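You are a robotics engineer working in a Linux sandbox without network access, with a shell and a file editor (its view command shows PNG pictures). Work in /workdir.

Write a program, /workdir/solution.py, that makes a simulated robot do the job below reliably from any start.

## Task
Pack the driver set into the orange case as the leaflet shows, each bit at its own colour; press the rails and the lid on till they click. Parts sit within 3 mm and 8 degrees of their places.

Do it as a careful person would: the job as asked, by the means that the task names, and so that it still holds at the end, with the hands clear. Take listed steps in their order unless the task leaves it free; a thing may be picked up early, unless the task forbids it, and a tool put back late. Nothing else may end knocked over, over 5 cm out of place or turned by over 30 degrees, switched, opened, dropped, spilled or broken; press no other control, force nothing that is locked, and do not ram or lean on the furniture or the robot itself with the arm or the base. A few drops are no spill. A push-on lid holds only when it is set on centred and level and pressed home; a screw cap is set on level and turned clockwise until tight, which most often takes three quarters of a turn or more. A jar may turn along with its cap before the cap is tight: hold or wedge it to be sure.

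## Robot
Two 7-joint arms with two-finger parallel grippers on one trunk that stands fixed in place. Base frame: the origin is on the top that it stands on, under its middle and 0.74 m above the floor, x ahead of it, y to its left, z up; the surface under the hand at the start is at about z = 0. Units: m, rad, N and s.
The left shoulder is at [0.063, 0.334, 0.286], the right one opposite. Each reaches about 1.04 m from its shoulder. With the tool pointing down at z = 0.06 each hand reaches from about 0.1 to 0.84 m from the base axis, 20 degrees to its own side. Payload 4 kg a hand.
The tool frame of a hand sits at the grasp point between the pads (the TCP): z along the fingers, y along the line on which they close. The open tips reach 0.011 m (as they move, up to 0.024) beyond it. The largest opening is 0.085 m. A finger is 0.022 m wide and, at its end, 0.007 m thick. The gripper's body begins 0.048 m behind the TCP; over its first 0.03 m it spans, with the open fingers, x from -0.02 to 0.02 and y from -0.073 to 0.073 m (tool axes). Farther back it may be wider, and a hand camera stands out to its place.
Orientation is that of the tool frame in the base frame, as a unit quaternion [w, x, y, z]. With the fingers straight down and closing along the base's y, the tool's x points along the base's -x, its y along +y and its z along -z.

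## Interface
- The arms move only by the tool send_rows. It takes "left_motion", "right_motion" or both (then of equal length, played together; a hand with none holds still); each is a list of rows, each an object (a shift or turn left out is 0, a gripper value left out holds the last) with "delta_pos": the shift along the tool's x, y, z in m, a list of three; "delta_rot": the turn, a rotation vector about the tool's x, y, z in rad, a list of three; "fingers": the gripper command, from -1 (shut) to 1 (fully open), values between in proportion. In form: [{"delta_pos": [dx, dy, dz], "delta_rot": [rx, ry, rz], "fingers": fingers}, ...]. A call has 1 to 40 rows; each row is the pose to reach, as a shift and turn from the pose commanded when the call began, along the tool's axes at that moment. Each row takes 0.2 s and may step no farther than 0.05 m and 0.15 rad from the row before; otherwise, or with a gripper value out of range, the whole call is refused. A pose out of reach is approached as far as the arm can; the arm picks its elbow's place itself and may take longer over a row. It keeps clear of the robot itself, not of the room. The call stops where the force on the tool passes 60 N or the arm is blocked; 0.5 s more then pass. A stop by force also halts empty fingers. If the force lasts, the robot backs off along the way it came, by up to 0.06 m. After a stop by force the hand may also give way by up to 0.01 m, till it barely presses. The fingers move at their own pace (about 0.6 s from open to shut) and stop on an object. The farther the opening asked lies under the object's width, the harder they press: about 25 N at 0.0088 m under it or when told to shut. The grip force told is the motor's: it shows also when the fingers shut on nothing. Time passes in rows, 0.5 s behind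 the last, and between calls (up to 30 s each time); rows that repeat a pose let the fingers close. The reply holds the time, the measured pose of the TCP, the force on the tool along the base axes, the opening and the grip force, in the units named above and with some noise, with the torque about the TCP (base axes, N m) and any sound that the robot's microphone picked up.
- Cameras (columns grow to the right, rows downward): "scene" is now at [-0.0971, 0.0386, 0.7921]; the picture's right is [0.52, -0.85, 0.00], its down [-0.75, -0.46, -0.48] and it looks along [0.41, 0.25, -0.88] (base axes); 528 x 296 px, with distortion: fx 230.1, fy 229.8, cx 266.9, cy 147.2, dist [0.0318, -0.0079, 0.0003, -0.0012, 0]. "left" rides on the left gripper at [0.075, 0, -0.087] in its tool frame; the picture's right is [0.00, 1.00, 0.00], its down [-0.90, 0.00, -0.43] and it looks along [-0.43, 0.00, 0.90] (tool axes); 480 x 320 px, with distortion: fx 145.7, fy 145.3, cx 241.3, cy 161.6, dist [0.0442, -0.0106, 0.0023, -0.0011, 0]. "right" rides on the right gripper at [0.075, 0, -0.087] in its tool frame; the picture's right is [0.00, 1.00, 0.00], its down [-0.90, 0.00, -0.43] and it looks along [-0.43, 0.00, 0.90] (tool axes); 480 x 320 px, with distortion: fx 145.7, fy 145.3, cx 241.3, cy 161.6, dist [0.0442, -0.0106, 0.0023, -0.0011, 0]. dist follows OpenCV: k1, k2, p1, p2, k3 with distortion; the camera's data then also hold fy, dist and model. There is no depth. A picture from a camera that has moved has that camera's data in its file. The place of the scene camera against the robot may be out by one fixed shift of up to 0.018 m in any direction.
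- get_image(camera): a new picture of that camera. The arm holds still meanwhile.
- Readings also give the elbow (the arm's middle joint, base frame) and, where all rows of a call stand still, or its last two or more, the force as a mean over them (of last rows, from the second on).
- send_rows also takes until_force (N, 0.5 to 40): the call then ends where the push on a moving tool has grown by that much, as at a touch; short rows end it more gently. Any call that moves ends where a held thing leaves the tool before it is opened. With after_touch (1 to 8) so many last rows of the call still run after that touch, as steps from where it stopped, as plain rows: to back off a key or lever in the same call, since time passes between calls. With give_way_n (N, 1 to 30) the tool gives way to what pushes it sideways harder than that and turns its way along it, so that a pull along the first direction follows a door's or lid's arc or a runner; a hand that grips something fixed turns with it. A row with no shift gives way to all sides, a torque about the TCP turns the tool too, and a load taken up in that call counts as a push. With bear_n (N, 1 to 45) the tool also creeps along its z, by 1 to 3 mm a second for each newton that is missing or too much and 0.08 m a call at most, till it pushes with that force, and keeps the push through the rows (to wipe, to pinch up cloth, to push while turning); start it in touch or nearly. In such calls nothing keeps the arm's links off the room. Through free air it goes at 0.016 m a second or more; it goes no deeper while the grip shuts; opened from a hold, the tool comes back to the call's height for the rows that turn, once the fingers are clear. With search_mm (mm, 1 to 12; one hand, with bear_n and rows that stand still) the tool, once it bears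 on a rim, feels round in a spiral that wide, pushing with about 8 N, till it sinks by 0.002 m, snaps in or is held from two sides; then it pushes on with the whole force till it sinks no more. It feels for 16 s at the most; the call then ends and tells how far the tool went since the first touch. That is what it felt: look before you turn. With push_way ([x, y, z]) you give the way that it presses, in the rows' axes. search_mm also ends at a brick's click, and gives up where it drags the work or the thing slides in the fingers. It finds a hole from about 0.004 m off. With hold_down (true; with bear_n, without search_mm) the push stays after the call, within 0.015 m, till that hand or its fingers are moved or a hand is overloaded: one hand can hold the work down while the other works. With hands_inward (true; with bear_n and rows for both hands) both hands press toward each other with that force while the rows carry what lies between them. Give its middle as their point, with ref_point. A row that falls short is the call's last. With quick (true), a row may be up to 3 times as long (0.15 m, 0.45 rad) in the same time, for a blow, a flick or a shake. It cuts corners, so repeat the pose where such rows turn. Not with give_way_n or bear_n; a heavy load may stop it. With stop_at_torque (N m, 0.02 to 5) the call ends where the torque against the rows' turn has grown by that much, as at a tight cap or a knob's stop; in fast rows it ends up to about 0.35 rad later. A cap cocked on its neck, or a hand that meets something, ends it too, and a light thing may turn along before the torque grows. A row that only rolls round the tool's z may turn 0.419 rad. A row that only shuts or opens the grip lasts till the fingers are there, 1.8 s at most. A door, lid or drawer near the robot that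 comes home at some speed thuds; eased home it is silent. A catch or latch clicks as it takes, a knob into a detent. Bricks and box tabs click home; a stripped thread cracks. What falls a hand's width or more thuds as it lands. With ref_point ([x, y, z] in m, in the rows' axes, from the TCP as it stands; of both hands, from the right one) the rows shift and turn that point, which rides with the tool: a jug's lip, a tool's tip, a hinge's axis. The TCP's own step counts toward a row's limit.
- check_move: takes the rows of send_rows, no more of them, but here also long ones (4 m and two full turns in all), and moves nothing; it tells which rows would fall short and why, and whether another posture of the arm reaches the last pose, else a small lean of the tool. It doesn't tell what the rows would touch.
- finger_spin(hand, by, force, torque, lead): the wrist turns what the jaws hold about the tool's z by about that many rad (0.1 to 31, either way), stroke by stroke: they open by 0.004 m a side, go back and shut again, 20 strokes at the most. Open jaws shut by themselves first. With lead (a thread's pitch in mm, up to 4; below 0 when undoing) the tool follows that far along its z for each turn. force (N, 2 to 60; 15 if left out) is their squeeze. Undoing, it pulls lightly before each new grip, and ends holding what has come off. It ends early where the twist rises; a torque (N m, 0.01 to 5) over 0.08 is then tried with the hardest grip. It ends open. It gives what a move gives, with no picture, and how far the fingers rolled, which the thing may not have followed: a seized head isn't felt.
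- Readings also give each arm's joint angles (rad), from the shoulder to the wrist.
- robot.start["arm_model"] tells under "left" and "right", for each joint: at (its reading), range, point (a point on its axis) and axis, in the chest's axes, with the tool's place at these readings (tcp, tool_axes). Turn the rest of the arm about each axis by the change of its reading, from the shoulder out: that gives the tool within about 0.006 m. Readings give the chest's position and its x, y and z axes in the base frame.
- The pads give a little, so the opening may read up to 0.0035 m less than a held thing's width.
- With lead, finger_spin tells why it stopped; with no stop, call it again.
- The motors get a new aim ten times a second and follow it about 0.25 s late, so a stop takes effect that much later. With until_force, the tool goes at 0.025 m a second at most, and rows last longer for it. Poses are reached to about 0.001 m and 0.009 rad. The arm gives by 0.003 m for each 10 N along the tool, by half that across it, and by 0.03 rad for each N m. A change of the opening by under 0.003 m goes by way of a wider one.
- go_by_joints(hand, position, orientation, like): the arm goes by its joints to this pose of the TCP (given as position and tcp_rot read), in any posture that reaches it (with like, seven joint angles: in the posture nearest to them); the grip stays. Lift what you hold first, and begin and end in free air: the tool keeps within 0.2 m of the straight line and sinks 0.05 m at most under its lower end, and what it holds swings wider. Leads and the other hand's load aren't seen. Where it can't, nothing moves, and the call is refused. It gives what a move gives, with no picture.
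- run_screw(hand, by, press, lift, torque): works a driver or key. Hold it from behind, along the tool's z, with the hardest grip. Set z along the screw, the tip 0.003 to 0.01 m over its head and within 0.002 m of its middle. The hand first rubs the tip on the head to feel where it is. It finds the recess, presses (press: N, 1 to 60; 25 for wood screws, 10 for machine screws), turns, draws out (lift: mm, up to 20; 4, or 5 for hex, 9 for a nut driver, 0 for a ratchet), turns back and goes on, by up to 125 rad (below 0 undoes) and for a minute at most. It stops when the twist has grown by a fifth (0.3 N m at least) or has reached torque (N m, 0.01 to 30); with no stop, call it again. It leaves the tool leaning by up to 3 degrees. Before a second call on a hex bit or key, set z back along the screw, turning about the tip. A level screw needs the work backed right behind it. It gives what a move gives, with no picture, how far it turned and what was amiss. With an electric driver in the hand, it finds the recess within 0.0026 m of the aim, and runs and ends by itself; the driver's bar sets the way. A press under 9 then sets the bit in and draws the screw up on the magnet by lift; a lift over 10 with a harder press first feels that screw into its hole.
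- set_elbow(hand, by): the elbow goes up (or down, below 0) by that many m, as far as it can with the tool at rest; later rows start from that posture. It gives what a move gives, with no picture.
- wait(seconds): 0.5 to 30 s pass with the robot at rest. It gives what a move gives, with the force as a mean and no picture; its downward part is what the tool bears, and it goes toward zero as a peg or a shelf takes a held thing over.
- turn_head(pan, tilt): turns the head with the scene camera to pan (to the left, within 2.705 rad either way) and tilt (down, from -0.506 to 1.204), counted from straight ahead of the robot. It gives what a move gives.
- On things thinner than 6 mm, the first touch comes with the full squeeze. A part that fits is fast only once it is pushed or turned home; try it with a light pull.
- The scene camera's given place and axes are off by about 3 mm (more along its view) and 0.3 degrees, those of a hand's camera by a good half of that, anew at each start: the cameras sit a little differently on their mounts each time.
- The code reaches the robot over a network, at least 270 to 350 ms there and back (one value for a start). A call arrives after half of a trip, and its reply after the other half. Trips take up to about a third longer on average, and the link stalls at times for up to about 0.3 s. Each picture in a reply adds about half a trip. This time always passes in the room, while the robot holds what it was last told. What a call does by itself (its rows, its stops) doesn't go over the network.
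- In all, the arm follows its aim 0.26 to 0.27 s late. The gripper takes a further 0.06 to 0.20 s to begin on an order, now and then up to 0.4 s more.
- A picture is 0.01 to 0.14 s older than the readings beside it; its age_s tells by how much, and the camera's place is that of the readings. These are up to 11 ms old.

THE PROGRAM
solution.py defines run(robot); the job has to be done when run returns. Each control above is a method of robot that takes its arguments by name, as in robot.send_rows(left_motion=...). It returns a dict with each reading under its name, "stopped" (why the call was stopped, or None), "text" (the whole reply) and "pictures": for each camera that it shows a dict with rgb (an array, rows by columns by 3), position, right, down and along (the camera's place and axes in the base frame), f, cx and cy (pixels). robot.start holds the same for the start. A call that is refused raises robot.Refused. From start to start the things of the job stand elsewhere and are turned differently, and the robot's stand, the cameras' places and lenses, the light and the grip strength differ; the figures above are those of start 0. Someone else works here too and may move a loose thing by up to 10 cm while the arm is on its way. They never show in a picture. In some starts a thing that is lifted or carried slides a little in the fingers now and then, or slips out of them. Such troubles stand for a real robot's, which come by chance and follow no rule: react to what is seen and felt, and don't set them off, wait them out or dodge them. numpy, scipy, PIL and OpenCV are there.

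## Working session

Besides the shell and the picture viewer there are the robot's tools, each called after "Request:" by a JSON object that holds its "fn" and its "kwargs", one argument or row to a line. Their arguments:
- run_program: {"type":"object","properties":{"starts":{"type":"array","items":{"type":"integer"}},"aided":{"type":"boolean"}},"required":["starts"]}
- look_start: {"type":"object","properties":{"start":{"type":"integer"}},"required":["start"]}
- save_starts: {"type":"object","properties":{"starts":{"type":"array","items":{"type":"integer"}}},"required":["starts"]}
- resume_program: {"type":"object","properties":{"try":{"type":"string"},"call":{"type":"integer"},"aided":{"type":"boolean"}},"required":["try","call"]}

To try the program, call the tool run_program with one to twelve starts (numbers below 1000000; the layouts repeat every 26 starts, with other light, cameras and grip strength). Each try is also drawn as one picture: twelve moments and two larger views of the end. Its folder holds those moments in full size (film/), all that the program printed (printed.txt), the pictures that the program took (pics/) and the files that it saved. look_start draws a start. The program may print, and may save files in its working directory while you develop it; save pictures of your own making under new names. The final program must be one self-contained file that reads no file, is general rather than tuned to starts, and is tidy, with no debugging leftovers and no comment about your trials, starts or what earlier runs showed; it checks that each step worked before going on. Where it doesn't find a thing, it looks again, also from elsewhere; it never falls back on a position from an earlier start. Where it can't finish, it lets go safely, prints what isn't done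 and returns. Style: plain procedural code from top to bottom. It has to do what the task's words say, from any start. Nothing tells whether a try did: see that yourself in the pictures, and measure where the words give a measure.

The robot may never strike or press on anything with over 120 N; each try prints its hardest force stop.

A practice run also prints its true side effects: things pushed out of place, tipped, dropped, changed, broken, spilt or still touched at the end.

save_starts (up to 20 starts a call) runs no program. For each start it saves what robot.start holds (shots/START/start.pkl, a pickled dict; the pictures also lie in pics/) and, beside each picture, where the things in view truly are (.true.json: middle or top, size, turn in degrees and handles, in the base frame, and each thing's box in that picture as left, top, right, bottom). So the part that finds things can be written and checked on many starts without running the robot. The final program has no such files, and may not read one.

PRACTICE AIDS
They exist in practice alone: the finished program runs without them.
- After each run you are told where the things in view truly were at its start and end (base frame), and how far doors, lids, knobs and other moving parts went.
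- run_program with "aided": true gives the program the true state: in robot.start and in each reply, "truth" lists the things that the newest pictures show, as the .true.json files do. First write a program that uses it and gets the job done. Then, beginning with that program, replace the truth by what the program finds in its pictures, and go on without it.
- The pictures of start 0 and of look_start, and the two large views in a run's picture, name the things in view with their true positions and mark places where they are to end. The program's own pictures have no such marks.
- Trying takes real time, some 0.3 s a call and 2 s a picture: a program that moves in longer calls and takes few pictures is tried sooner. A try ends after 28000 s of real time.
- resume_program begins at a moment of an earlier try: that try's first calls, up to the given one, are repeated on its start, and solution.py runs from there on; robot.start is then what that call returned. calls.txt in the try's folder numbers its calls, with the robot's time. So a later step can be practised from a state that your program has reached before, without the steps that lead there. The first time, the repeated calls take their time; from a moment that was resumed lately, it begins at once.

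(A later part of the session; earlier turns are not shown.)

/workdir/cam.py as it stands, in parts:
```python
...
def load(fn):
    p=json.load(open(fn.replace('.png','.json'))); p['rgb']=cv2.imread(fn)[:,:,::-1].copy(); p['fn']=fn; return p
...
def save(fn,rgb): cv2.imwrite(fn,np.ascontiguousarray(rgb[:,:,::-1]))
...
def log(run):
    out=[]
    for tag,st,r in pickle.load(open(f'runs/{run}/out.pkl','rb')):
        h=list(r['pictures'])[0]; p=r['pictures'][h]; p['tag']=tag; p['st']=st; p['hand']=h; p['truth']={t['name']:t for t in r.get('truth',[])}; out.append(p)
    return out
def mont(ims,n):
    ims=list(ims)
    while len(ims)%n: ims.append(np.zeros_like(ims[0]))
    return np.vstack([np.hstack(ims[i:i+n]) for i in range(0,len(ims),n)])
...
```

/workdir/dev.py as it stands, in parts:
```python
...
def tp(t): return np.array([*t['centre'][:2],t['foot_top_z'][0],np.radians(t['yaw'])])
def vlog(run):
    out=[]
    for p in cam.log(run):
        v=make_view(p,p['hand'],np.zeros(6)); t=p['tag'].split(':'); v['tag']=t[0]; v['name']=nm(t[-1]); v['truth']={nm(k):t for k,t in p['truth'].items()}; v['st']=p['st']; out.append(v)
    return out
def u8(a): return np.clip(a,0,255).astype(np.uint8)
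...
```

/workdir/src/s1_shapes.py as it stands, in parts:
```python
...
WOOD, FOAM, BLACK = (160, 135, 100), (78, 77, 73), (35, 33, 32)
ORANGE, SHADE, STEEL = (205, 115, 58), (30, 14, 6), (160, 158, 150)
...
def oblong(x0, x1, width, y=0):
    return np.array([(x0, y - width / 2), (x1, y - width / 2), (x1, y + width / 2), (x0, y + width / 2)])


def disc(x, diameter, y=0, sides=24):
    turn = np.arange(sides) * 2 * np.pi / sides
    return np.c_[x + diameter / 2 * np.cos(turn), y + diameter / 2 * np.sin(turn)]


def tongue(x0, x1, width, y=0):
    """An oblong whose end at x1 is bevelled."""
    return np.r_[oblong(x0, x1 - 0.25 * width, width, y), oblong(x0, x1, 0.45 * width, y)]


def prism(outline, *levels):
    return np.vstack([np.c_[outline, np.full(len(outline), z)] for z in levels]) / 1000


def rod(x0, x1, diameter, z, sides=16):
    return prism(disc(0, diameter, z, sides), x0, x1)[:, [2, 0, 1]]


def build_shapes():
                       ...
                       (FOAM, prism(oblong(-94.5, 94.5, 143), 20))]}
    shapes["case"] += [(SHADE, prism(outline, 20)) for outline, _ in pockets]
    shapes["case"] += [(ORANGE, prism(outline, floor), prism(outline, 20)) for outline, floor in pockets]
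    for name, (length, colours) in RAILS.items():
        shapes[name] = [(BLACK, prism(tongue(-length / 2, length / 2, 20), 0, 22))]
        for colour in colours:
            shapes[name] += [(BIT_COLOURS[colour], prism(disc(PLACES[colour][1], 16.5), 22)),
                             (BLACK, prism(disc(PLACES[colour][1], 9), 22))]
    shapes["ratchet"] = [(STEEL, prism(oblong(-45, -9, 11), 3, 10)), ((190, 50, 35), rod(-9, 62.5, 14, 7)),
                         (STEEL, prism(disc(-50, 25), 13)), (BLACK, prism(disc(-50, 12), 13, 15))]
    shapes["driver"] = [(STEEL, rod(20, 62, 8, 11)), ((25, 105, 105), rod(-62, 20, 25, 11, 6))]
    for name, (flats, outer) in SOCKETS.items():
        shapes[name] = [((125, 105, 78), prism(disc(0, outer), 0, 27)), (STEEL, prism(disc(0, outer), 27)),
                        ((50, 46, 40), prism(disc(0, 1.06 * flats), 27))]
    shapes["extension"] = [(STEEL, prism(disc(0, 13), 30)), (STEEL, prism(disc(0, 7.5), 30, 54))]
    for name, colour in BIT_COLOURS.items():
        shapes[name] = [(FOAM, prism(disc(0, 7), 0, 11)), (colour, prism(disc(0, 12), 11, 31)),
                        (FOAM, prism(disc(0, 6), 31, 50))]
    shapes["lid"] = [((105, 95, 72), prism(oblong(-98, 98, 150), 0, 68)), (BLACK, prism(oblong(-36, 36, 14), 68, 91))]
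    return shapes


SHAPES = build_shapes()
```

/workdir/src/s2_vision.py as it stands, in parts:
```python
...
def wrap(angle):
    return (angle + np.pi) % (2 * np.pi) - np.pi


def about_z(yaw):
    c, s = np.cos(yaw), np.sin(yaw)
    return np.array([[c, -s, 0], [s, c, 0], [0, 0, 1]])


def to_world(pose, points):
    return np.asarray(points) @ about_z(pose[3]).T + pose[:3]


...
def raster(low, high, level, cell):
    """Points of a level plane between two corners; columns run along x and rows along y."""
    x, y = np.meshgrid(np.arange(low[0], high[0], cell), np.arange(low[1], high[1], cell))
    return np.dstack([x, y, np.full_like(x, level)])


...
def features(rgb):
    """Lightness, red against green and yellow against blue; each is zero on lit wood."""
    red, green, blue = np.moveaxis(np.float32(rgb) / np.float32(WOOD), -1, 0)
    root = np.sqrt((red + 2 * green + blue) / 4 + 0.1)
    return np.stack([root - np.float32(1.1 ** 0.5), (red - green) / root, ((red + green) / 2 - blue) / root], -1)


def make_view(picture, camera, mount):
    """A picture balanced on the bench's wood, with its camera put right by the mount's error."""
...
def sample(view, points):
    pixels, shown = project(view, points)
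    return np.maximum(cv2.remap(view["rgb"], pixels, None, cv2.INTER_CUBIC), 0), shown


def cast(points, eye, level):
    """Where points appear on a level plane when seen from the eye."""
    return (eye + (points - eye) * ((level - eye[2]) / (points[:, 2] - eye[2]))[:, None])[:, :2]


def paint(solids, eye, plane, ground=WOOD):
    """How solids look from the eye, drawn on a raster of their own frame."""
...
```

View /workdir/tmp/a.png

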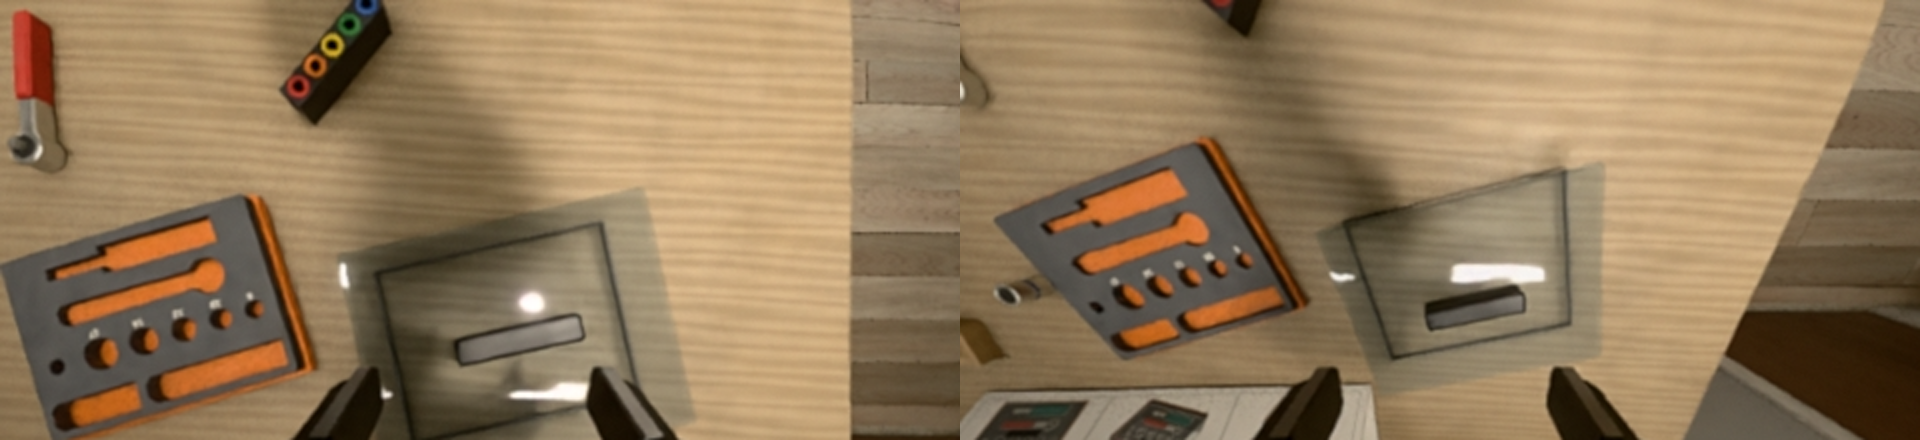

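```bash
cd /workdir && python3 - <<'E'
s=open('src/s1_shapes.py').read()
a=s.index('    shapes["ratchet"]'); b=s.index('    shapes["driver"]')
s=s[:a]+'''    shapes["ratchet"] = [(STEEL, prism(oblong(-45, -9, 10.5), 10)), (STEEL, prism(disc(-50, 24.5), 13)),
                         ((175, 58, 46), prism(np.r_[oblong(-9, 0, 13.5), tongue(50, 62.5, 16)], 0, 13)),
                         (FOAM, prism(disc(-50, 17), 14)), (STEEL, prism(oblong(-53.3, -46.7, 6.6), 23))]
'''+s[b:]
s=s.replace('((25, 105, 105), rod(-62, 20, 25, 11, 6))]','\n                        ((45, 100, 90), np.r_[rod(-59, 17, 25, 11, 6), rod(-62, 20, 18, 11, 6)])]').replace('11)), \n','11)),\n')
a=s.index('    shapes["lid"]'); b=s.index('    return shapes')
s=s[:a]+'''    shapes["lid"] = [((118, 110, 85), prism(oblong(-98, 98, 150), 0, 68)), ((55, 50, 38), prism(oblong(-98, 98, 150), 0)),
                     ((110, 99, 72), prism(oblong(-95, 95, 144), 0)), ((50, 48, 46), prism(oblong(-36, 36, 14), 68, 91))]
'''+s[b:]
open('src/s1_shapes.py','w').write(s)
E
cat >> src/s2_vision.py <<'E'


def mosaic(views, plane):
    """The plane's colours, each taken from the views that see it most steeply, and where any does."""
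    total, weights = np.float32(WOOD) * 1e-6, 1e-6
    for view in views:
        colours, shown = sample(view, plane)
        offset = view["eye"] - plane
        steep = offset[..., 2] / np.linalg.norm(offset, axis=-1)
        weight = cv2.blur(np.float32(cv2.erode(np.uint8(shown), np.ones((9, 9)))), (9, 9)) * steep ** 16
        total, weights = total + colours * weight[..., None], weights + weight[..., None]
    return np.float32(total / weights), weights[..., 0] > 1e-4


def detail(rgb, width):
    values = features(rgb)
    return values - cv2.GaussianBlur(values, (0, 0), width)


def likeness_map(views, solids, plane, yaws, ground=WOOD):
    """How much each place of the plane looks like the thing from above, and at which of the yaws."""
    cell = plane[0, 1, 0] - plane[0, 0, 0]
    eye = np.array([0, 0, np.median([view["eye"][2] for view in views])])
    size = np.linalg.norm(cast(np.vstack([solid[1] for solid in solids]), eye, plane[0, 0, 2]), axis=1).max()
    half = int(size / cell) + 5
    patch = raster([-half * cell] * 2, [(half + 0.5) * cell] * 2, plane[0, 0, 2], cell)
    colours, known = mosaic(views, plane)
    image = cv2.copyMakeBorder(detail(colours, 4), *[half] * 4, cv2.BORDER_CONSTANT)
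    energy = (image ** 2).sum(-1)
    maps = []
    for yaw in yaws:
        turned = [(colour, *[c @ about_z(yaw).T for c in corners]) for colour, *corners in solids]
        template = detail(cv2.GaussianBlur(paint(turned, eye, patch, ground), (0, 0), 0.8), 4)
        power = (template ** 2).sum(-1)
        support = cv2.dilate(np.float32(power > 0.004 * power.max()), np.ones((3, 3)))
        maps.append(cv2.matchTemplate(image, template, cv2.TM_CCORR) / np.sqrt(
            power.sum() * (cv2.matchTemplate(energy, support, cv2.TM_CCORR) + 0.2 * power.sum())))
    return np.max(maps, 0) * known, np.array(yaws)[np.argmax(maps, 0)]


def border_contrast(views, poses, inside, outside, channel):
    """For each pose, how much brighter one colour channel is at the inside points than at the outside ones."""
    turns = np.array([about_z(yaw) for yaw in poses[:, 3]])
    total, count = 0, 0.2 * len(inside)
    for view in views:
        (bright, shown), (dim, also) = (sample(view, poses[:, None, :3] + points @ turns.transpose(0, 2, 1))
                                        for points in (inside, outside))
        step = np.log((bright[..., channel] + 10) / (dim[..., channel] + 10))
        total = total + (np.clip(step, -0.1, 0.25) * (shown & also)).sum(1)
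        count = count + (shown & also).sum(1)
    return total / count / 0.25


def pose_grid(xs, ys, yaws):
    return np.array(list(itertools.product(xs, ys, [0], yaws)))


def find_leaflets(views):
    """Poses of the middle of the front edge of the leaning leaflets; their x points to the back."""
    def border(inset):
        along, up = np.linspace(-0.2, 0.2, 14), np.linspace(0.02, 0.3, 10)
        spots = [(y, inset) for y in along] + [(y, 0.32 - inset) for y in along]
        spots += [(side * (0.21 - inset), s) for s in up for side in (-1, 1)]
        return np.array([(s * np.sin(LEAFLET_LEAN), y, s * np.cos(LEAFLET_LEAN)) for y, s in spots])

    poses = pose_grid(np.arange(0.3, 0.8, 0.015), np.arange(-1, 1, 0.015), np.linspace(-0.24, 0.24, 7))
    scores = border_contrast(views, poses, border(0.015), border(-0.015), 2)
    leaflets = []
    while scores.max() > 0.45:
        pose = poses[scores.argmax()]
        scores[abs(poses[:, 1] - pose[1]) < 0.4] = 0
        near = pose + pose_grid(*[np.linspace(-0.021, 0.021, 15)] * 2, np.linspace(-0.08, 0.08, 9))
        leaflets.append(near[border_contrast(views, near, border(0.005), border(-0.005), 2).argmax()])
    return leaflets


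def find_wall(views, nearest):
    """Pose of the foot of the wall behind the bench, no nearer than given."""
    line = np.c_[np.zeros(60), np.linspace(-0.9, 0.9, 60), np.zeros(60)]
    poses = pose_grid(np.arange(nearest, 1.1, 0.004), [0], np.linspace(-0.2, 0.2, 41))
    return poses[border_contrast(views, poses, line - (0.008, 0, 0), line + (0.008, 0, 0), 0).argmax()]
E
sed -i 's/^SHAPES = build_shapes()/SHAPES = build_shapes()\nLEAFLET_LEAN = 0.61/' src/s1_shapes.py
cat > t8.py <<'E'
from dev import *
for run in ('007_start0','007_start4','007_start9'):
    V=vlog(run); v=[v for v in V if v['tag']=='scene'][:1]
    t=time.time(); L=find_leaflets(v); print([l*1000 for l in L],find_wall(v,max(l[0] for l in L)+0.17)*1000,time.time()-t)
    T={k:t for w in V for k,t in w['truth'].items()}
    S=[v for v in V if v['tag']=='survey']
    for n,lv,k in (('case',.018,72),('lid',.08,36),('long rail',.022,36),('short rail',.022,36),('ratchet',.012,36),('driver',.015,36),('socket 8',.027,1),('socket 17',.027,1),('extension',.04,1),('green',.035,1),('white',.035,1)):
        t=time.time(); pl=raster((0,-0.6),(0.75,0.75),lv,0.002); m,y=likeness_map(S,SHAPES[n],pl,np.arange(k)*2*np.pi/k); i=np.unravel_index(m.argmax(),m.shape)
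        if n in T: print(n,round(m.max(),2),(pl[i][:2]-T[n]['centre'][:2])*1000,round(np.degrees(wrap(y[i]-tp(T[n])[3]))),round(m[np.linalg.norm(pl[...,:2]-T[n]['centre'][:2],axis=-1)<0.008].max(),2),round(time.time()-t,1))
E
python3 t8.py
```

```text
[array([ 504., -538.,    0.,    0.]), array([516., 230.,   0.,  60.])] [1066.    0.    0.  -10.] 0.6140182018280029
case 0.78 [0. 3.] 1 0.78 3.9
lid 0.2 [ -18. -229.] -180 0.15 1.9
long rail 0.57 [0. 3.] 2 0.57 1.8
short rail 0.62 [ 1. -2.] 2 0.62 1.5
ratchet 0.56 [ 31. -49.] 176 0.54 1.9
driver 0.53 [ 38. -18.] 174 0.52 1.9
socket 8 0.71 [ 8. 55.] -38 0.62 0.3
socket 17 0.66 [ 1. -2.] 145 0.66 0.3
extension 0.8 [87.  2.] 70 0.64 0.3
green 0.56 [ 1. -1.] 84 0.56 0.3
white 0.76 [  6. -55.] 84 0.76 0.3
[array([444.,  17.,   0., -40.]), array([ 441., -781.,    0.,  -40.])] [694.   0.   0. -10.] 0.5244665145874023
case 0.74 [0. 0.] 0 0.74 3.5
lid 0.22 [189. 272.] 87 0.13 1.8
long rail 0.48 [0. 3.] 4 0.48 1.7
short rail 0.56 [0. 1.] -4 0.56 1.5
ratchet 0.65 [-2.  1.] 3 0.65 1.9
driver 0.67 [-18. -37.] 177 0.67 1.9
socket 8 0.68 [-205.  121.] 141 0.58 0.3
socket 17 0.62 [-2.  0.] -31 0.62 0.3
extension 0.73 [108. 551.] 100 0.51 0.3
green 0.64 [-1. -1.] 96 0.64 0.3
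white 0.71 [ -7. -51.] 96 0.68 0.3
[array([513., 395.,   0.,  40.]), array([ 504., -427.,    0.,    0.])] [1067.    0.    0.  -10.] 0.5085122585296631
case 0.75 [0. 1.] 1 0.75 3.5
lid 0.22 [ 198. -503.] 174 0.19 1.8
long rail 0.58 [-1.  1.] 0 0.58 1.7
short rail 0.6 [-1.  2.] 2 0.6 1.4
ratchet 0.69 [-1.  0.] 4 0.69 1.8
driver 0.69 [-1.  2.] -1 0.69 1.9
socket 8 0.68 [ 142. -319.] 17 0.63 0.4
socket 17 0.68 [-2.  3.] 138 0.68 0.3
extension 0.64 [ 77. 107.] 80 0.27 0.3
green 0.62 [-1.  1.] 93 0.62 0.3
white 0.69 [-2.  1.] 93 0.69 0.3
```

```bash
cd /workdir && sed -i 's/np.arange(nearest, 1.1, 0.004)/np.arange(nearest, nearest + 0.2, 0.004)/' src/s2_vision.py && cat > src/s3_motion.py <<'E'


# ---------------------------------------------------------------- the arms and the room

SHOULDERS = {"left": np.array([0.06, 0.33, 0.286]), "right": np.array([0.06, -0.33, 0.286])}
UPPER_ARM, FOREARM, WRIST_TO_TCP = 0.4208, 0.3143, 0.3095
TCP_TO_TIP = 0.024
CAMERA_IN_TOOL = np.array([0.075, 0, -0.087])
UP = np.array([0, 0, 1.0])

# What is known during a run: the robot, its last readings, the poses of the things, and so on.
known = {}


def tool_axes(yaw, pitch=0.0):
    """Fingers down, the hand's camera looking along yaw; pitch swings the fingertips that way."""
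    c, s = np.cos(pitch), np.sin(pitch)
    return about_z(yaw) @ np.array([[-c, 0, s], [0, 1, 0], [-s, 0, -c]])


def joints_for(hand, position, axes):
    """The joint angles of the elbow-up posture at a tool pose, or None if it is out of reach."""
    wrist = position - WRIST_TO_TCP * axes[:, 2] - SHOULDERS[hand]
    span = np.linalg.norm(wrist)
    if not 0.25 < span < 0.728 or np.hypot(*wrist[:2]) < 0.12:
        return None
    azimuth = np.arctan2(wrist[1], wrist[0])
    elbow = np.arccos((span ** 2 - UPPER_ARM ** 2 - FOREARM ** 2) / (2 * UPPER_ARM * FOREARM))
    shoulder = np.arccos(wrist[2] / span) - np.arctan2(FOREARM * np.sin(elbow), UPPER_ARM + FOREARM * np.cos(elbow))
    c, s = np.cos(shoulder + elbow), np.sin(shoulder + elbow)
    rest = np.array([[c, 0, -s], [0, 1, 0], [s, 0, c]]) @ about_z(-azimuth) @ axes * (-1, -1, 1)
    side = np.sign(SHOULDERS[hand][1])
    joints = np.array([-side * azimuth, shoulder, 0, elbow, side * np.arctan2(rest[1, 2], rest[0, 2]),
                       np.arccos(np.clip(rest[2, 2], -1, 1)), side * np.arctan2(rest[2, 1], -rest[2, 0])])
    return joints if (abs(joints) < (2.3, 2.1, 1, 2.52, 2.0, 2.0, 2.92)).all() else None


def arm_at(hand, joints):
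    """The tool's position and axes, and the places of the seven joints, at these joint angles."""
    model = known["robot"].start["arm_model"][hand]
    turn, shift, places = np.eye(3), np.array(known["readings"]["chest position"]), []
    for axis, point, angle in zip(np.array(model["axis"]), np.array(model["point"]), joints - model["at"]):
        places.append(turn @ point + shift)
        step = cv2.Rodrigues(axis * angle)[0]
        shift, turn = shift + turn @ (point - step @ point), turn @ step
    return turn @ model["tcp"] + shift, turn @ np.transpose(model["tool_axes"]), np.array(places)


def hand_balls(opening):
    """The hand as balls (x, y, z, radius) in the tool frame."""
    pad = opening / 2
    side = np.array([(0.0075, pad + 0.0035, 0.0205, 0.0035), (-0.0075, pad + 0.0035, 0.0205, 0.0035),
                     (0.005, pad + 0.006, 0.008, 0.006), (-0.005, pad + 0.006, 0.008, 0.006),
                     (0, pad + 0.011, -0.012, 0.015), (0, 0.6 * pad + 0.028, -0.035, 0.018),
                     (0, 0.2 * pad + 0.046, -0.06, 0.021), (0, 0.02, -0.07, 0.023), (0.06, 0.026, -0.152, 0.028)])
    middle = [(0, 0, -0.115, 0.045), (-0.035, 0, -0.1, 0.023), (0.08, 0, -0.1, 0.024), (0.05, 0, -0.11, 0.025),
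              (0, 0, -0.18, 0.048), (0, 0, -0.24, 0.048), (0, 0, -0.31, 0.055)]
    return np.vstack([side, side * (1, -1, 1, 1), middle])


def box_around(pose, corners):
    """A box as (centre, axes, half sizes, rounding) round corners given in the pose's frame."""
    low, high = corners.min(0), corners.max(0)
    return to_world(pose, (low + high) / 2), about_z(pose[3]), (high - low) / 2, 0.0


def robot_boxes():
    """The arms' columns and the camera mast."""
    boxes = [((0, 0, 0.01), np.eye(3), (0.03, 0.03, 0), 0.025), ((-0.01, 0, 0.07), np.eye(3), (0.06, 0.02, 0.05), 0.012),
             ((-0.07, 0, 0.45), np.eye(3), (0.05, 0, 0.35), 0.03)]
    for x, y, z in SHOULDERS.values():
        boxes += [((x, y, z / 2), np.eye(3), (0, 0, z / 2), 0.05), ((x, y, z), np.eye(3), (0, 0, 0.05), 0.072)]
    return boxes


def room_boxes(leaflets, wall):
    boxes = [box_around(wall, np.array([(0, -2, -1), (1, 2, 2)]))]
    for pose in leaflets:
        lean = about_z(pose[3]) @ Rotation.from_euler("y", LEAFLET_LEAN).as_matrix()
        boxes += [(pose[:3] + lean @ (0.08, 0, 0.16), lean, (0.08, 0.21, 0.162), 0.004)]
    return boxes


def obstacles(*but):
    """All that the hand must keep clear of, except the named things, as arrays of boxes."""
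    boxes = known["fixed"] + known["clutter"]
    for name, pose in known["poses"].items():
        if name not in but:
            solids = [solid[1] for solid in shape_of(name)]
            boxes = boxes + [box_around(pose, corners) for corners in (solids if name == "lid" else [np.vstack(solids)])]
    return [np.array(column, float) for column in zip(*boxes)]


def distances(boxes, points):
    """How far each point is from the nearest box."""
    centres, axes, halves, roundings = boxes
    out = abs(np.einsum("pbi,bij->pbj", points[:, None] - centres, axes)) - halves
    return (np.linalg.norm(np.maximum(out, 0), axis=2) + np.minimum(out.max(2), 0) - roundings).min(1)


def clearance(boxes, position, axes, balls):
    """The least room round the hand; the fingers themselves may come right down to the bench."""
    centres = position + balls[:, :3] @ axes.T
    over_bench = (centres[:, 2] - balls[:, 3])[balls[:, 3] > 0.016]
    return min((distances(boxes, centres) - balls[:, 3]).min(), over_bench.min())


# ---------------------------------------------------------------- moving


def note(reply):
    known["readings"].update(reply)
    return reply


def reading(hand, what):
    return np.array(known["readings"][f"{hand}_{what}"], float)


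def tool_pose(hand):
    return reading(hand, "position"), Rotation.from_quat(np.roll(reading(hand, "tcp_rot"), -1)).as_matrix()


def glide(hand, position=None, opening=None, step=0.02, hold=0, **options):
    """Move the tool along a straight line, set the fingers' opening, and stay for `hold` more rows."""
    start, axes = known["aims"][hand]
    position = start if position is None else position
    count = max(1, int(np.ceil(np.linalg.norm(position - start) / step)))
    rows = [{"delta_pos": list((position - start) @ axes * min(1, (row + 1) / count))} for row in range(count + hold)]
    if opening is not None:
        rows[0]["fingers"] = float(np.clip(opening / 0.0425 - 1, -1, 1))
    reply = note(known["robot"].send_rows(**{f"{hand}_motion": rows}, **options))
    if reply["stopped"] and "row's line" in reply["stopped"]:
        way = position - start
        position = start + way * ((reading(hand, "position") - start) @ way) / (way @ way + 1e-12)
    elif reply["stopped"] or "bear_n" in options:
        position = reading(hand, "position")
    known["aims"][hand] = position, axes
    return reply


def swing(hand, position, axes):
    """One move by the joints; tells whether the tool got there."""
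    robot = known["robot"]
    try:
        reply = note(robot.go_by_joints(hand=hand, position=list(position), like=list(joints_for(hand, position, axes)),
                                        orientation=list(np.roll(Rotation.from_matrix(axes).as_quat(), 1))))
    except robot.Refused:
        return False
    known["aims"][hand] = tool_pose(hand) if reply["stopped"] else (position, axes)
    return not reply["stopped"]


def swing_room(hand, start, end, boxes, balls):
    """The least room that hand and forearm have on the way between two postures, the ends left out."""
    room = np.inf
    for share in np.linspace(0, 1, 4 + int(abs(end - start)[:6].max() / 0.03 + abs(end - start)[6] / 0.2))[1:-1]:
        position, axes, places = arm_at(hand, start + share * (end - start))
        forearm = np.linspace(places[3], places[5], 6)
        room = min(room, clearance(boxes, position, axes, balls), distances(boxes, forearm).min() - 0.055)
    return room


def raised(hand, position, axes, by):
    """A tool pose higher up, drawn toward the shoulder where the arm would not reach it."""
    wrist = position + by * UP - WRIST_TO_TCP * axes[:, 2] - SHOULDERS[hand]
    spare = 1 - np.sqrt(max(0.72 ** 2 - wrist[2] ** 2, 0)) / np.hypot(*wrist[:2])
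    return position + by * UP - max(spare, 0) * wrist * (1, 1, 0), axes


def park(hand):
    side = np.sign(SHOULDERS[hand][1])
    position = np.array([0.06, 0.68 * side, 0.32])
    return np.linalg.norm(reading(hand, "position") - position) < 0.02 or route(hand, position, tool_axes(-side * np.pi / 2))


def route(hand, position, axes):
    """Take the hand, and what it holds, to a pose by the lowest way that has room."""
    boxes = obstacles(known["held"])
    balls = np.vstack([hand_balls(reading(hand, "gripper_width")), known["load"]])
    here, start = tool_pose(hand), reading(hand, "joint angles")
    wanted = min(0.02, clearance(boxes, *here, balls) - 0.004, clearance(boxes, position, axes, balls) - 0.004)
    ways = [[]]
    for by in (0.04, 0.08, 0.14, 0.22, 0.3):
        first, last = raised(hand, *here, by), raised(hand, position, axes, by)
        ways += [[first], [last], [first, last]]
        for yaw in (2.0, np.pi, -2.0):
            middle = SHOULDERS[hand] * (1, 0.6, 0) + (0.26, 0, 0.14 + by), tool_axes(yaw)
            ways += [[middle], [first, middle, last]]
    for way in ways:
        stops = way + [(position, axes)]
        postures = [start] + [joints_for(hand, *stop) for stop in stops]
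        if all(posture is not None for posture in postures) and all(
                swing_room(hand, a, b, boxes, balls) >= wanted for a, b in zip(postures, postures[1:])):
            return all(swing(hand, *stop) for stop in stops)
    return False


def travel(hand, position, axes):
    """Like route, after the other arm has got out of the way."""
    known["hand"] = hand
    return park("left" if hand == "right" else "right") and route(hand, position, axes)


def effort(hand, joints):
    """A small cost for changing hands and for turning the joints far."""
    return 0.4 * (hand != known["hand"]) + 0.05 * abs(joints - reading(hand, "joint angles")).max()


# ---------------------------------------------------------------- looking


def snap(camera):
    picture = known["robot"].get_image(camera=camera)["pictures"][camera]
    return make_view(picture, camera, known["mounts"][camera])


def look_at(point, distance, hand=None, yaw=None, slant=0.08):
    """A hand camera's view of a point from as steeply above as there is room for; hand and yaw are wishes."""
    boxes = obstacles(known["held"])
    options = []
    for arm, turn, pitch, tip, aside in itertools.product(
            [known["hand"]] if known["held"] else SHOULDERS, np.arange(-5, 7) * np.pi / 6,
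            (0, -0.3, 0.3, -0.6, 0.6), (slant, 0.3), (0, -0.3, 0.3)):
        axes = tool_axes(turn + (yaw or 0), pitch)
        sight = axes @ (-tip, aside, 1) / np.linalg.norm((tip, aside, 1))
        position = point - distance * sight - axes @ CAMERA_IN_TOOL
        position = position - sight * max(0.105 - position[2], 0) / -sight[2]
        joints = joints_for(arm, position, axes)
        if joints is not None:
            cost = 2.5 * np.arccos(-sight[2]) + 2 * abs(pitch) + effort(arm, joints)
            cost += (hand not in (None, arm)) * 3 + (yaw is not None) * 0.9 * abs(turn)
            options.append((cost, arm, position, axes, sight))
    for _, arm, position, axes, sight in sorted(options, key=lambda option: option[0]):
        balls = np.vstack([hand_balls(reading(arm, "gripper_width")), known["load"]])
        line_of_sight = point - np.linspace(0.08, distance, 8)[:, None] * sight
        if clearance(boxes, position, axes, balls) > 0.015 and distances(boxes, line_of_sight).min() > 0.01:
            if travel(arm, position, axes):
                return snap(arm)
    return None
E
cat > harness.py <<'E'

# ======== dev harness
import pickle as _pk, time as _tm, traceback as _tb, sys as _sys
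_LOG=[]; _T={}; _TAG=['']
_NM={'orange driver case':'case','eight millimetre socket':'socket 8','ten millimetre socket':'socket 10','twelve millimetre socket':'socket 12','fourteen millimetre socket':'socket 14','seventeen millimetre socket':'socket 17','extension bar':'extension','teal bit driver':'driver','long bit rail':'long rail','short bit rail':'short rail','clear case lid':'lid','long beech block':'block'}
def _nm(n): return _NM.get(n,n.replace(' collar bit',''))
def _tp(t): return np.array([*t['centre'][:2],t['foot_top_z'][0],np.radians(t['yaw'])])
def _stack(): return '>'.join(f.name for f in _tb.extract_stack()[:-2] if f.name[0] not in '_<' and f.filename==_stack.__code__.co_filename and f.name!='run')
class _Spy:
    def __init__(s,r):
        s.r=r; s.start=r.start; s.Refused=r.Refused; s.n=0
        for t in r.start.get('truth',[]): _T[_nm(t['name'])]=t
    def __getattr__(s,k):
        def _call(**kw):
            try: r=getattr(s.r,k)(**kw)
            except s.Refused as e:
                print('#',_stack(),'REFUSED',k,str(e)[:200],np.round(kw.get('position',0),3)); raise
            s.n+=1
            if k=='get_image':
                tr={_nm(t['name']):t for t in r.pop('truth',[])}; _T.update(tr); p=dict(r['pictures'][kw['camera']])
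                p.update(tag=_TAG[0],stack=_stack(),hand=kw['camera'],truth=tr,mount=known['mounts'][kw['camera']].copy(),call=s.n,poses={k:v.copy() for k,v in known['poses'].items()}); _LOG.append(p)
                print('#',s.n,_stack(),'pic',len(_LOG)-1)
            elif k!='check_move':
                r.pop('truth',None); h=kw.get('hand') or ('left' if 'left_motion' in kw else 'right')
                ex=[l[:110] for l in r['text'].split('\n') if l and not l.startswith(('clock','left_','right_','chest','head','left joints','right joints'))]
                print('#',s.n,_stack(),h[0],r['clock'],r[h+'_position'],r[h+'_ft_force'],r[h+'_gripper_width'],' | '.join(ex).replace('the force on the tool changed by as much as was asked','touch'))
            return r
        return _call
_run=run
def run(robot):
    np.set_printoptions(precision=4,suppress=True,linewidth=200); t=_tm.time(); c=_tm.process_time()
    try: _run(_Spy(robot))
    except Exception: _tb.print_exc(file=_sys.stdout)
    finally:
        _pk.dump(_LOG,open('out.pkl','wb')); print('real',round(_tm.time()-t),'cpu',round(_tm.process_time()-c)); print(' '*3000)
E
cat > exp4.py <<'E'

def shape_of(name): return SHAPES[name]
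def run(robot):
    known.update(robot=robot,readings=dict(robot.start),poses={},fixed=robot_boxes(),clutter=[],held=None,load=np.zeros((0,4)),hand='left',mounts={c:np.zeros(6) for c in('left','right','scene')})
    known['aims']={h:tool_pose(h) for h in SHOULDERS}
    note(robot.turn_head(pan=0.3,tilt=1.0))
    for h in SHOULDERS: glide(h,np.r_[reading(h,'position')[:2],0.38],opening=0.03,step=0.04)
    for h in SHOULDERS: print('park',park(h))
    _TAG[0]='scene'; views=[snap('scene')]
    note(robot.turn_head(pan=-0.3,tilt=1.0)); views.append(snap('scene'))
    leaflets=find_leaflets(views); wall=find_wall(views,max(l[0] for l in leaflets)+0.17); print('ROOM',leaflets,wall)
    known['fixed']+=room_boxes(leaflets,wall)
    note(robot.turn_head(pan=0,tilt=-0.5)); _TAG[0]='x'; snap('scene'); snap('left')
    _TAG[0]='survey'
    for i,y in enumerate(np.linspace(-0.45,0.65,7)):
        for x in (0.15,0.36,0.57)[::1 if i%2 else -1]:
            p=np.array([x,y,0.0])
            if distances(obstacles(),p[None])[0]>0.0:
                h=known['hand']; v=look_at(p,0.28)
                if v is None: print('NOLOOK',p)
                if h!=known['hand']: _TAG[0]='x'; snap(h); _TAG[0]='survey'
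    known['poses']={n:_tp(t) for n,t in _T.items() if n in SHAPES}; print('MISSING',set(SHAPES)-set(known['poses']))
    c=known['poses']['case']; _TAG[0]='cal'
    for h in ('left','right'):
        for k in range(4): look_at(c[:3]+0.02*UP,(0.17,0.26)[k%2],h,c[3]+k*np.pi/2,slant=0.15)
    for n in sorted(known['poses'],key=lambda n:known['poses'][n][1]):
        if n in ('case','orange','blue','purple'): continue
        _TAG[0]='look:'+n; p=_tp(_T[n])
        if look_at(p[:3]+(0.07 if n=='lid' else 0.025)*UP,0.21 if n=='lid' else 0.165) is None: print('NOLOOK',n)
    if 'lid' not in known['poses']: return
    p=_tp(_T['lid']); c=_tp(_T['case']); b=hand_balls(0.04)
    for h,a,d in itertools.product(SHOULDERS,(0,np.pi),(0,np.pi)):
        P=[(np.r_[p[:2],0.098],tool_axes(p[3]+a)),(np.r_[c[:2],0.108],tool_axes(c[3]+d))]
        if all(joints_for(h,q+e*UP,R) is not None and clearance(obstacles('lid'),q,R,b)>0.005 for q,R in P for e in(0,0.08)): break
    else: print('NOLID'); return
    _TAG[0]='lid'
    travel(h,P[0][0]+0.05*UP,P[0][1]); glide(h,opening=0.04); glide(h,P[0][0],step=0.005,until_force=4); glide(h,opening=0); snap(h)
    if reading(h,'gripper_width')<0.005: return
    known['held']='lid'; known['load']=np.c_[(to_world(p,SHAPES['lid'][0][1])-P[0][0])@P[0][1],np.zeros(8)]
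    glide(h,P[0][0]+0.085*UP); snap(h)
    if not travel(h,P[1][0]+0.08*UP,P[1][1]): print('NOWAY'); return
    snap(h); glide(h,P[1][0]+0.02*UP); snap(h); glide(h,P[1][0]-0.015*UP,step=0.002,until_force=3)
    for f in (8,15,25,35,45):
        r=glide(h,hold=6,bear_n=f); snap(h); print('LID',f,_T['lid'],_T['case'])
        if 'heard' in r['text']: break
    glide(h,opening=0.04); glide(h,P[1][0]+0.06*UP); known['held']=None; known['load']=np.zeros((0,4)); known['poses']['lid']=c+(0,0,0.01,0)
    _TAG[0]='lidon'; look_at(c[:3]+0.07*UP,0.21); print('LID',_T['lid'],_T['case'])
E
cat src/s1* src/s2* src/s3* exp4.py harness.py > solution.py; python3 -c "import solution"
```

```text
(no output)
```

Request:
{"fn": "run_program", "kwargs": {
  "starts": [9,10],
  "aided": true
}}

```text
start 9: the program ran to its end; ended at 292 s after 124 calls; force stops 0; side effects: none; picture: runs/011_start9/film.png
truly, at the start (base frame, m): orange driver case middle [0.388, 0.369, 0.01], turned -91.0 degrees; red collar bit middle [0.365, 0.019, 0.033], turned -93.0 degrees; orange collar bit middle [0.37, 0.097, 0.033], turned -93.0 degrees; yellow collar bit middle [0.362, -0.033, 0.033], turned -93.0 degrees; green collar bit middle [0.373, 0.149, 0.033], turned -93.0 degrees; blue collar bit middle [0.368, 0.071, 0.033], turned -93.0 degrees; purple collar bit middle [0.364, -0.007, 0.033], turned -93.0 degrees; white collar bit middle [0.372, 0.123, 0.033], turned -93.0 degrees; pink collar bit middle [0.367, 0.045, 0.033], turned -93.0 degrees; eight millimetre socket middle [0.352, 0.201, 0.014], turned -17.0 degrees; ten millimetre socket middle [0.493, -0.12, 0.014], turned 137.0 degrees; twelve millimetre socket middle [0.257, 0.065, 0.014], turned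 -127.0 degrees; fourteen millimetre socket middle [0.452, -0.019, 0.014], turned 24.0 degrees; seventeen millimetre socket middle [0.15, 0.321, 0.014], turned -138.0 degrees; extension bar middle [0.293, 0.017, 0.027], turned -80.0 degrees; ratchet middle [0.071, 0.242, 0.012], turned -4.0 degrees
truly, at the end (base frame, m): orange driver case middle [0.388, 0.369, 0.01], turned -91.0 degrees; red collar bit middle [0.365, 0.019, 0.033], turned -93.0 degrees; orange collar bit middle [0.37, 0.097, 0.033], turned -93.0 degrees; yellow collar bit middle [0.362, -0.033, 0.033], turned -93.0 degrees; green collar bit middle [0.373, 0.149, 0.033], turned -93.0 degrees; blue collar bit middle [0.368, 0.071, 0.033], turned -93.0 degrees; white collar bit middle [0.372, 0.123, 0.033], turned -93.0 degrees; pink collar bit middle [0.367, 0.045, 0.033], turned -93.0 degrees; eight millimetre socket middle [0.352, 0.201, 0.014], turned -17.0 degrees; fourteen millimetre socket middle [0.452, -0.019, 0.014], turned 24.0 degrees; seventeen millimetre socket middle [0.15, 0.321, 0.014], turned -138.0 degrees; ratchet middle [0.071, 0.242, 0.012], turned -4.0 degrees; teal bit driver middle [0.277, 0.218, 0.011], turned -89.0 degrees; long bit rail middle [0.139, 0.489, 0.011], turned 150.0 degrees; short bit rail middle [0.249, 0.338, 0.011], turned -172.0 degrees; clear case lid middle [0.388, 0.369, 0.056], turned -91.0 degrees

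start 10: the program ran to its end; ended at 221 s after 100 calls; force stops 0; side effects: none; picture: runs/011_start10/film.png
truly, at the start (base frame, m): orange driver case middle [0.308, 0.21, 0.01], turned 162.0 degrees; red collar bit middle [0.469, -0.033, 0.033], turned -92.0 degrees; orange collar bit middle [0.472, 0.045, 0.033], turned -92.0 degrees; yellow collar bit middle [0.466, -0.084, 0.033], turned -92.0 degrees; green collar bit middle [0.474, 0.097, 0.033], turned -92.0 degrees; blue collar bit middle [0.471, 0.019, 0.033], turned -92.0 degrees; purple collar bit middle [0.468, -0.059, 0.033], turned -92.0 degrees; white collar bit middle [0.473, 0.071, 0.033], turned -92.0 degrees; pink collar bit middle [0.47, -0.007, 0.033], turned -92.0 degrees; eight millimetre socket middle [0.379, 0.079, 0.014], turned -105.0 degrees; ten millimetre socket middle [0.358, 0.004, 0.014], turned 111.0 degrees; twelve millimetre socket middle [0.381, -0.052, 0.014], turned -19.0 degrees; fourteen millimetre socket middle [0.414, 0.044, 0.014], turned 97.0 degrees; seventeen millimetre socket middle [0.552, -0.052, 0.014], turned -177.0 degrees; extension bar middle [0.211, -0.027, 0.027], turned -110.0 degrees; ratchet middle [0.396, -0.189, 0.012], turned -172.0 degrees
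truly, at the end (base frame, m): orange driver case middle [0.308, 0.21, 0.01], turned 162.0 degrees; fourteen millimetre socket middle [0.414, 0.044, 0.014], turned 97.0 degrees; extension bar middle [0.211, -0.027, 0.027], turned -110.0 degrees; teal bit driver middle [0.056, 0.19, 0.011], turned -178.0 degrees; clear case lid middle [0.117, 0.52, 0.046], turned -171.0 degrees; long torch body middle [0.37, -0.534, 0.066], turned -90.0 degrees
```

```bash
cd /workdir; grep -v "look_at" runs/011_start9/printed.txt | cut -c1-330; grep -v "^# [0-9]" runs/011_start10/printed.txt | cut -c1-250; grep -h "REFUSED\|stopped" runs/011*/printed.txt | cut -c1-250
cat >> dev.py <<'E'
def plog(run,mounts=None):
    out=[]
    for p in pickle.load(open(f'runs/{run}/out.pkl','rb')):
        v=make_view(p,p['hand'],p['mount']); t=p['tag'].split(':'); v['tag']=t[0]; v['name']=t[-1]
        for k in ('truth','stack','call','poses'): v[k]=p[k]
        out.append(v)
    return out
E
python3 -c "
from dev import *
V=[v for v in plog('011_start9') if v['tag'][:3]=='lid']; save('tmp/a.png',mont([u8(v['rgb']) for v in V[:3]+V[-2:]]+[cv2.imread('runs/011_start9/film.png')[600:920,100:580,::-1]],3))"
```

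```text
# 1  r 1.4 [0.3762, 0.005, 0.31] [-0.3, 0.1, 0.0] 0.0851 
# 2 glide l 3.0 [0.4375, 0.6203, 0.3806] [-0.5, 0.1, -0.4] 0.0296 
# 3 glide r 4.3 [0.3745, 0.0045, 0.3798] [-0.6, -0.3, -0.1] 0.0297 
# 4 park>route>swing l 12.3 [0.06, 0.6797, 0.3196] [0.4, 0.8, 0.4] 0.0296 
park True
# 5 park>route>swing r 20.4 [0.0602, -0.6803, 0.3203] [0.1, 0.6, 0.5] 0.0297 
park True
# 6 snap pic 0
# 7  r 22.7 [0.0603, -0.6802, 0.3202] [0.5, -0.4, 0.4] 0.0297 
# 8 snap pic 1
ROOM [array([0.513, 0.392, 0.   , 0.04 ]), array([ 0.501, -0.424,  0.   , -0.02 ])] [ 0.755  0.     0.    -0.04 ]
# 9  r 26.4 [0.0603, -0.6802, 0.3202] [1.2, 0.1, 0.5] 0.0297 
# 10 snap pic 2
# 11 snap pic 3
# 14 snap pic 5
# 40 snap pic 18
MISSING set()
# 103 travel>route>swing l 262.1 [0.4058, 0.6069, 0.1476] [-0.1, 0.0, -0.7] 0.0296 
# 104 glide l 263.4 [0.4057, 0.6069, 0.1476] [-0.2, 0.0, 1.2] 0.0396 
# 105 glide l 266.4 [0.4059, 0.6067, 0.0986] [1.1, -0.1, 0.8] 0.0396 
# 106 glide l 267.8 [0.4058, 0.6066, 0.0983] [0.6, 0.6, -0.1] 0.016 
# 107 snap pic 47
# 108 glide l 270.2 [0.4055, 0.6068, 0.184] [-0.4, -0.6, -2.5] 0.016 
# 109 snap pic 48
# 110 travel>route>swing l 273.1 [0.3881, 0.3686, 0.1888] [-0.4, 0.4, -2.1] 0.016 
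# 111 snap pic 49
# 112 glide l 275.0 [0.3877, 0.369, 0.1285] [-0.7, -0.2, -3.0] 0.016 
# 113 snap pic 50
# 114 glide l 278.6 [0.3883, 0.3686, 0.1096] [-0.1, -0.6, -2.1] 0.016 stopped in row 11 (left hand): touch; the commanded pose now l
# 115 glide l 280.8 [0.3886, 0.3688, 0.1095] [-1.4, -3.3, 4.9] 0.016 
# 116 snap pic 51
LID 8 {'name': 'clear case lid', 'centre': [0.388, 0.369, 0.057], 'size': [0.196, 0.15, 0.091], 'yaw': -91.0, 'tilt': 0, 'foot_top_z': [0.011, 0.102]} {'name': 'orange driver case', 'centre': [0.388, 0.369, 0.01], 'size': [0.196, 0.15, 0.02], 'yaw': -91.0, 'tilt': 0, 'foot_top_z': [0.0, 0.02]}
# 117 glide l 283.5 [0.3888, 0.3688, 0.1094] [-2.6, -3.1, 11.8] 0.016 
# 118 snap pic 52
LID 15 {'name': 'clear case lid', 'centre': [0.389, 0.369, 0.057], 'size': [0.196, 0.15, 0.091], 'yaw': -91.0, 'tilt': 0, 'foot_top_z': [0.011, 0.102]} {'name': 'orange driver case', 'centre': [0.388, 0.369, 0.01], 'size': [0.196, 0.15, 0.02], 'yaw': -91.0, 'tilt': 0, 'foot_top_z': [0.0, 0.02]}
# 119 glide l 286.2 [0.3882, 0.3684, 0.1082] [-5.3, -2.8, 21.6] 0.016 heard: snap
# 120 snap pic 53
LID 25 {'name': 'clear case lid', 'centre': [0.388, 0.369, 0.056], 'size': [0.196, 0.15, 0.091], 'yaw': -91.0, 'tilt': 0, 'foot_top_z': [0.01, 0.101]} {'name': 'orange driver case', 'centre': [0.388, 0.369, 0.01], 'size': [0.196, 0.15, 0.02], 'yaw': -91.0, 'tilt': 0, 'foot_top_z': [0.0, 0.02]}
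# 121 glide l 288.6 [0.388, 0.3685, 0.1081] [0.6, 0.9, -0.3] 0.0403 
# 122 glide l 290.1 [0.387, 0.3697, 0.1586] [0.1, -0.1, -0.3] 0.0403 
LID {'name': 'clear case lid', 'centre': [0.388, 0.369, 0.056], 'size': [0.196, 0.15, 0.091], 'yaw': -91.0, 'tilt': 0, 'foot_top_z': [0.01, 0.101]} {'name': 'orange driver case', 'centre': [0.388, 0.369, 0.01], 'size': [0.196, 0.15, 0.02], 'yaw': -91.0, 'tilt': 0, 'foot_top_z': [0.0, 0.02]}
real 319 cpu 7
                                                                                                                                                                                                                                                                                                                                          
park True
park True
ROOM [array([0.489, 0.206, 0.   , 0.   ]), array([ 0.51 , -0.535,  0.   ,  0.   ])] [0.728 0.    0.    0.   ]
MISSING set()
NOLID
real 247 cpu 3
                                                                                                                                                                                                                                                          
# 114 glide l 278.6 [0.3883, 0.3686, 0.1096] [-0.1, -0.6, -2.1] 0.016 stopped in row 11 (left hand): touch; the commanded pose now l
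```

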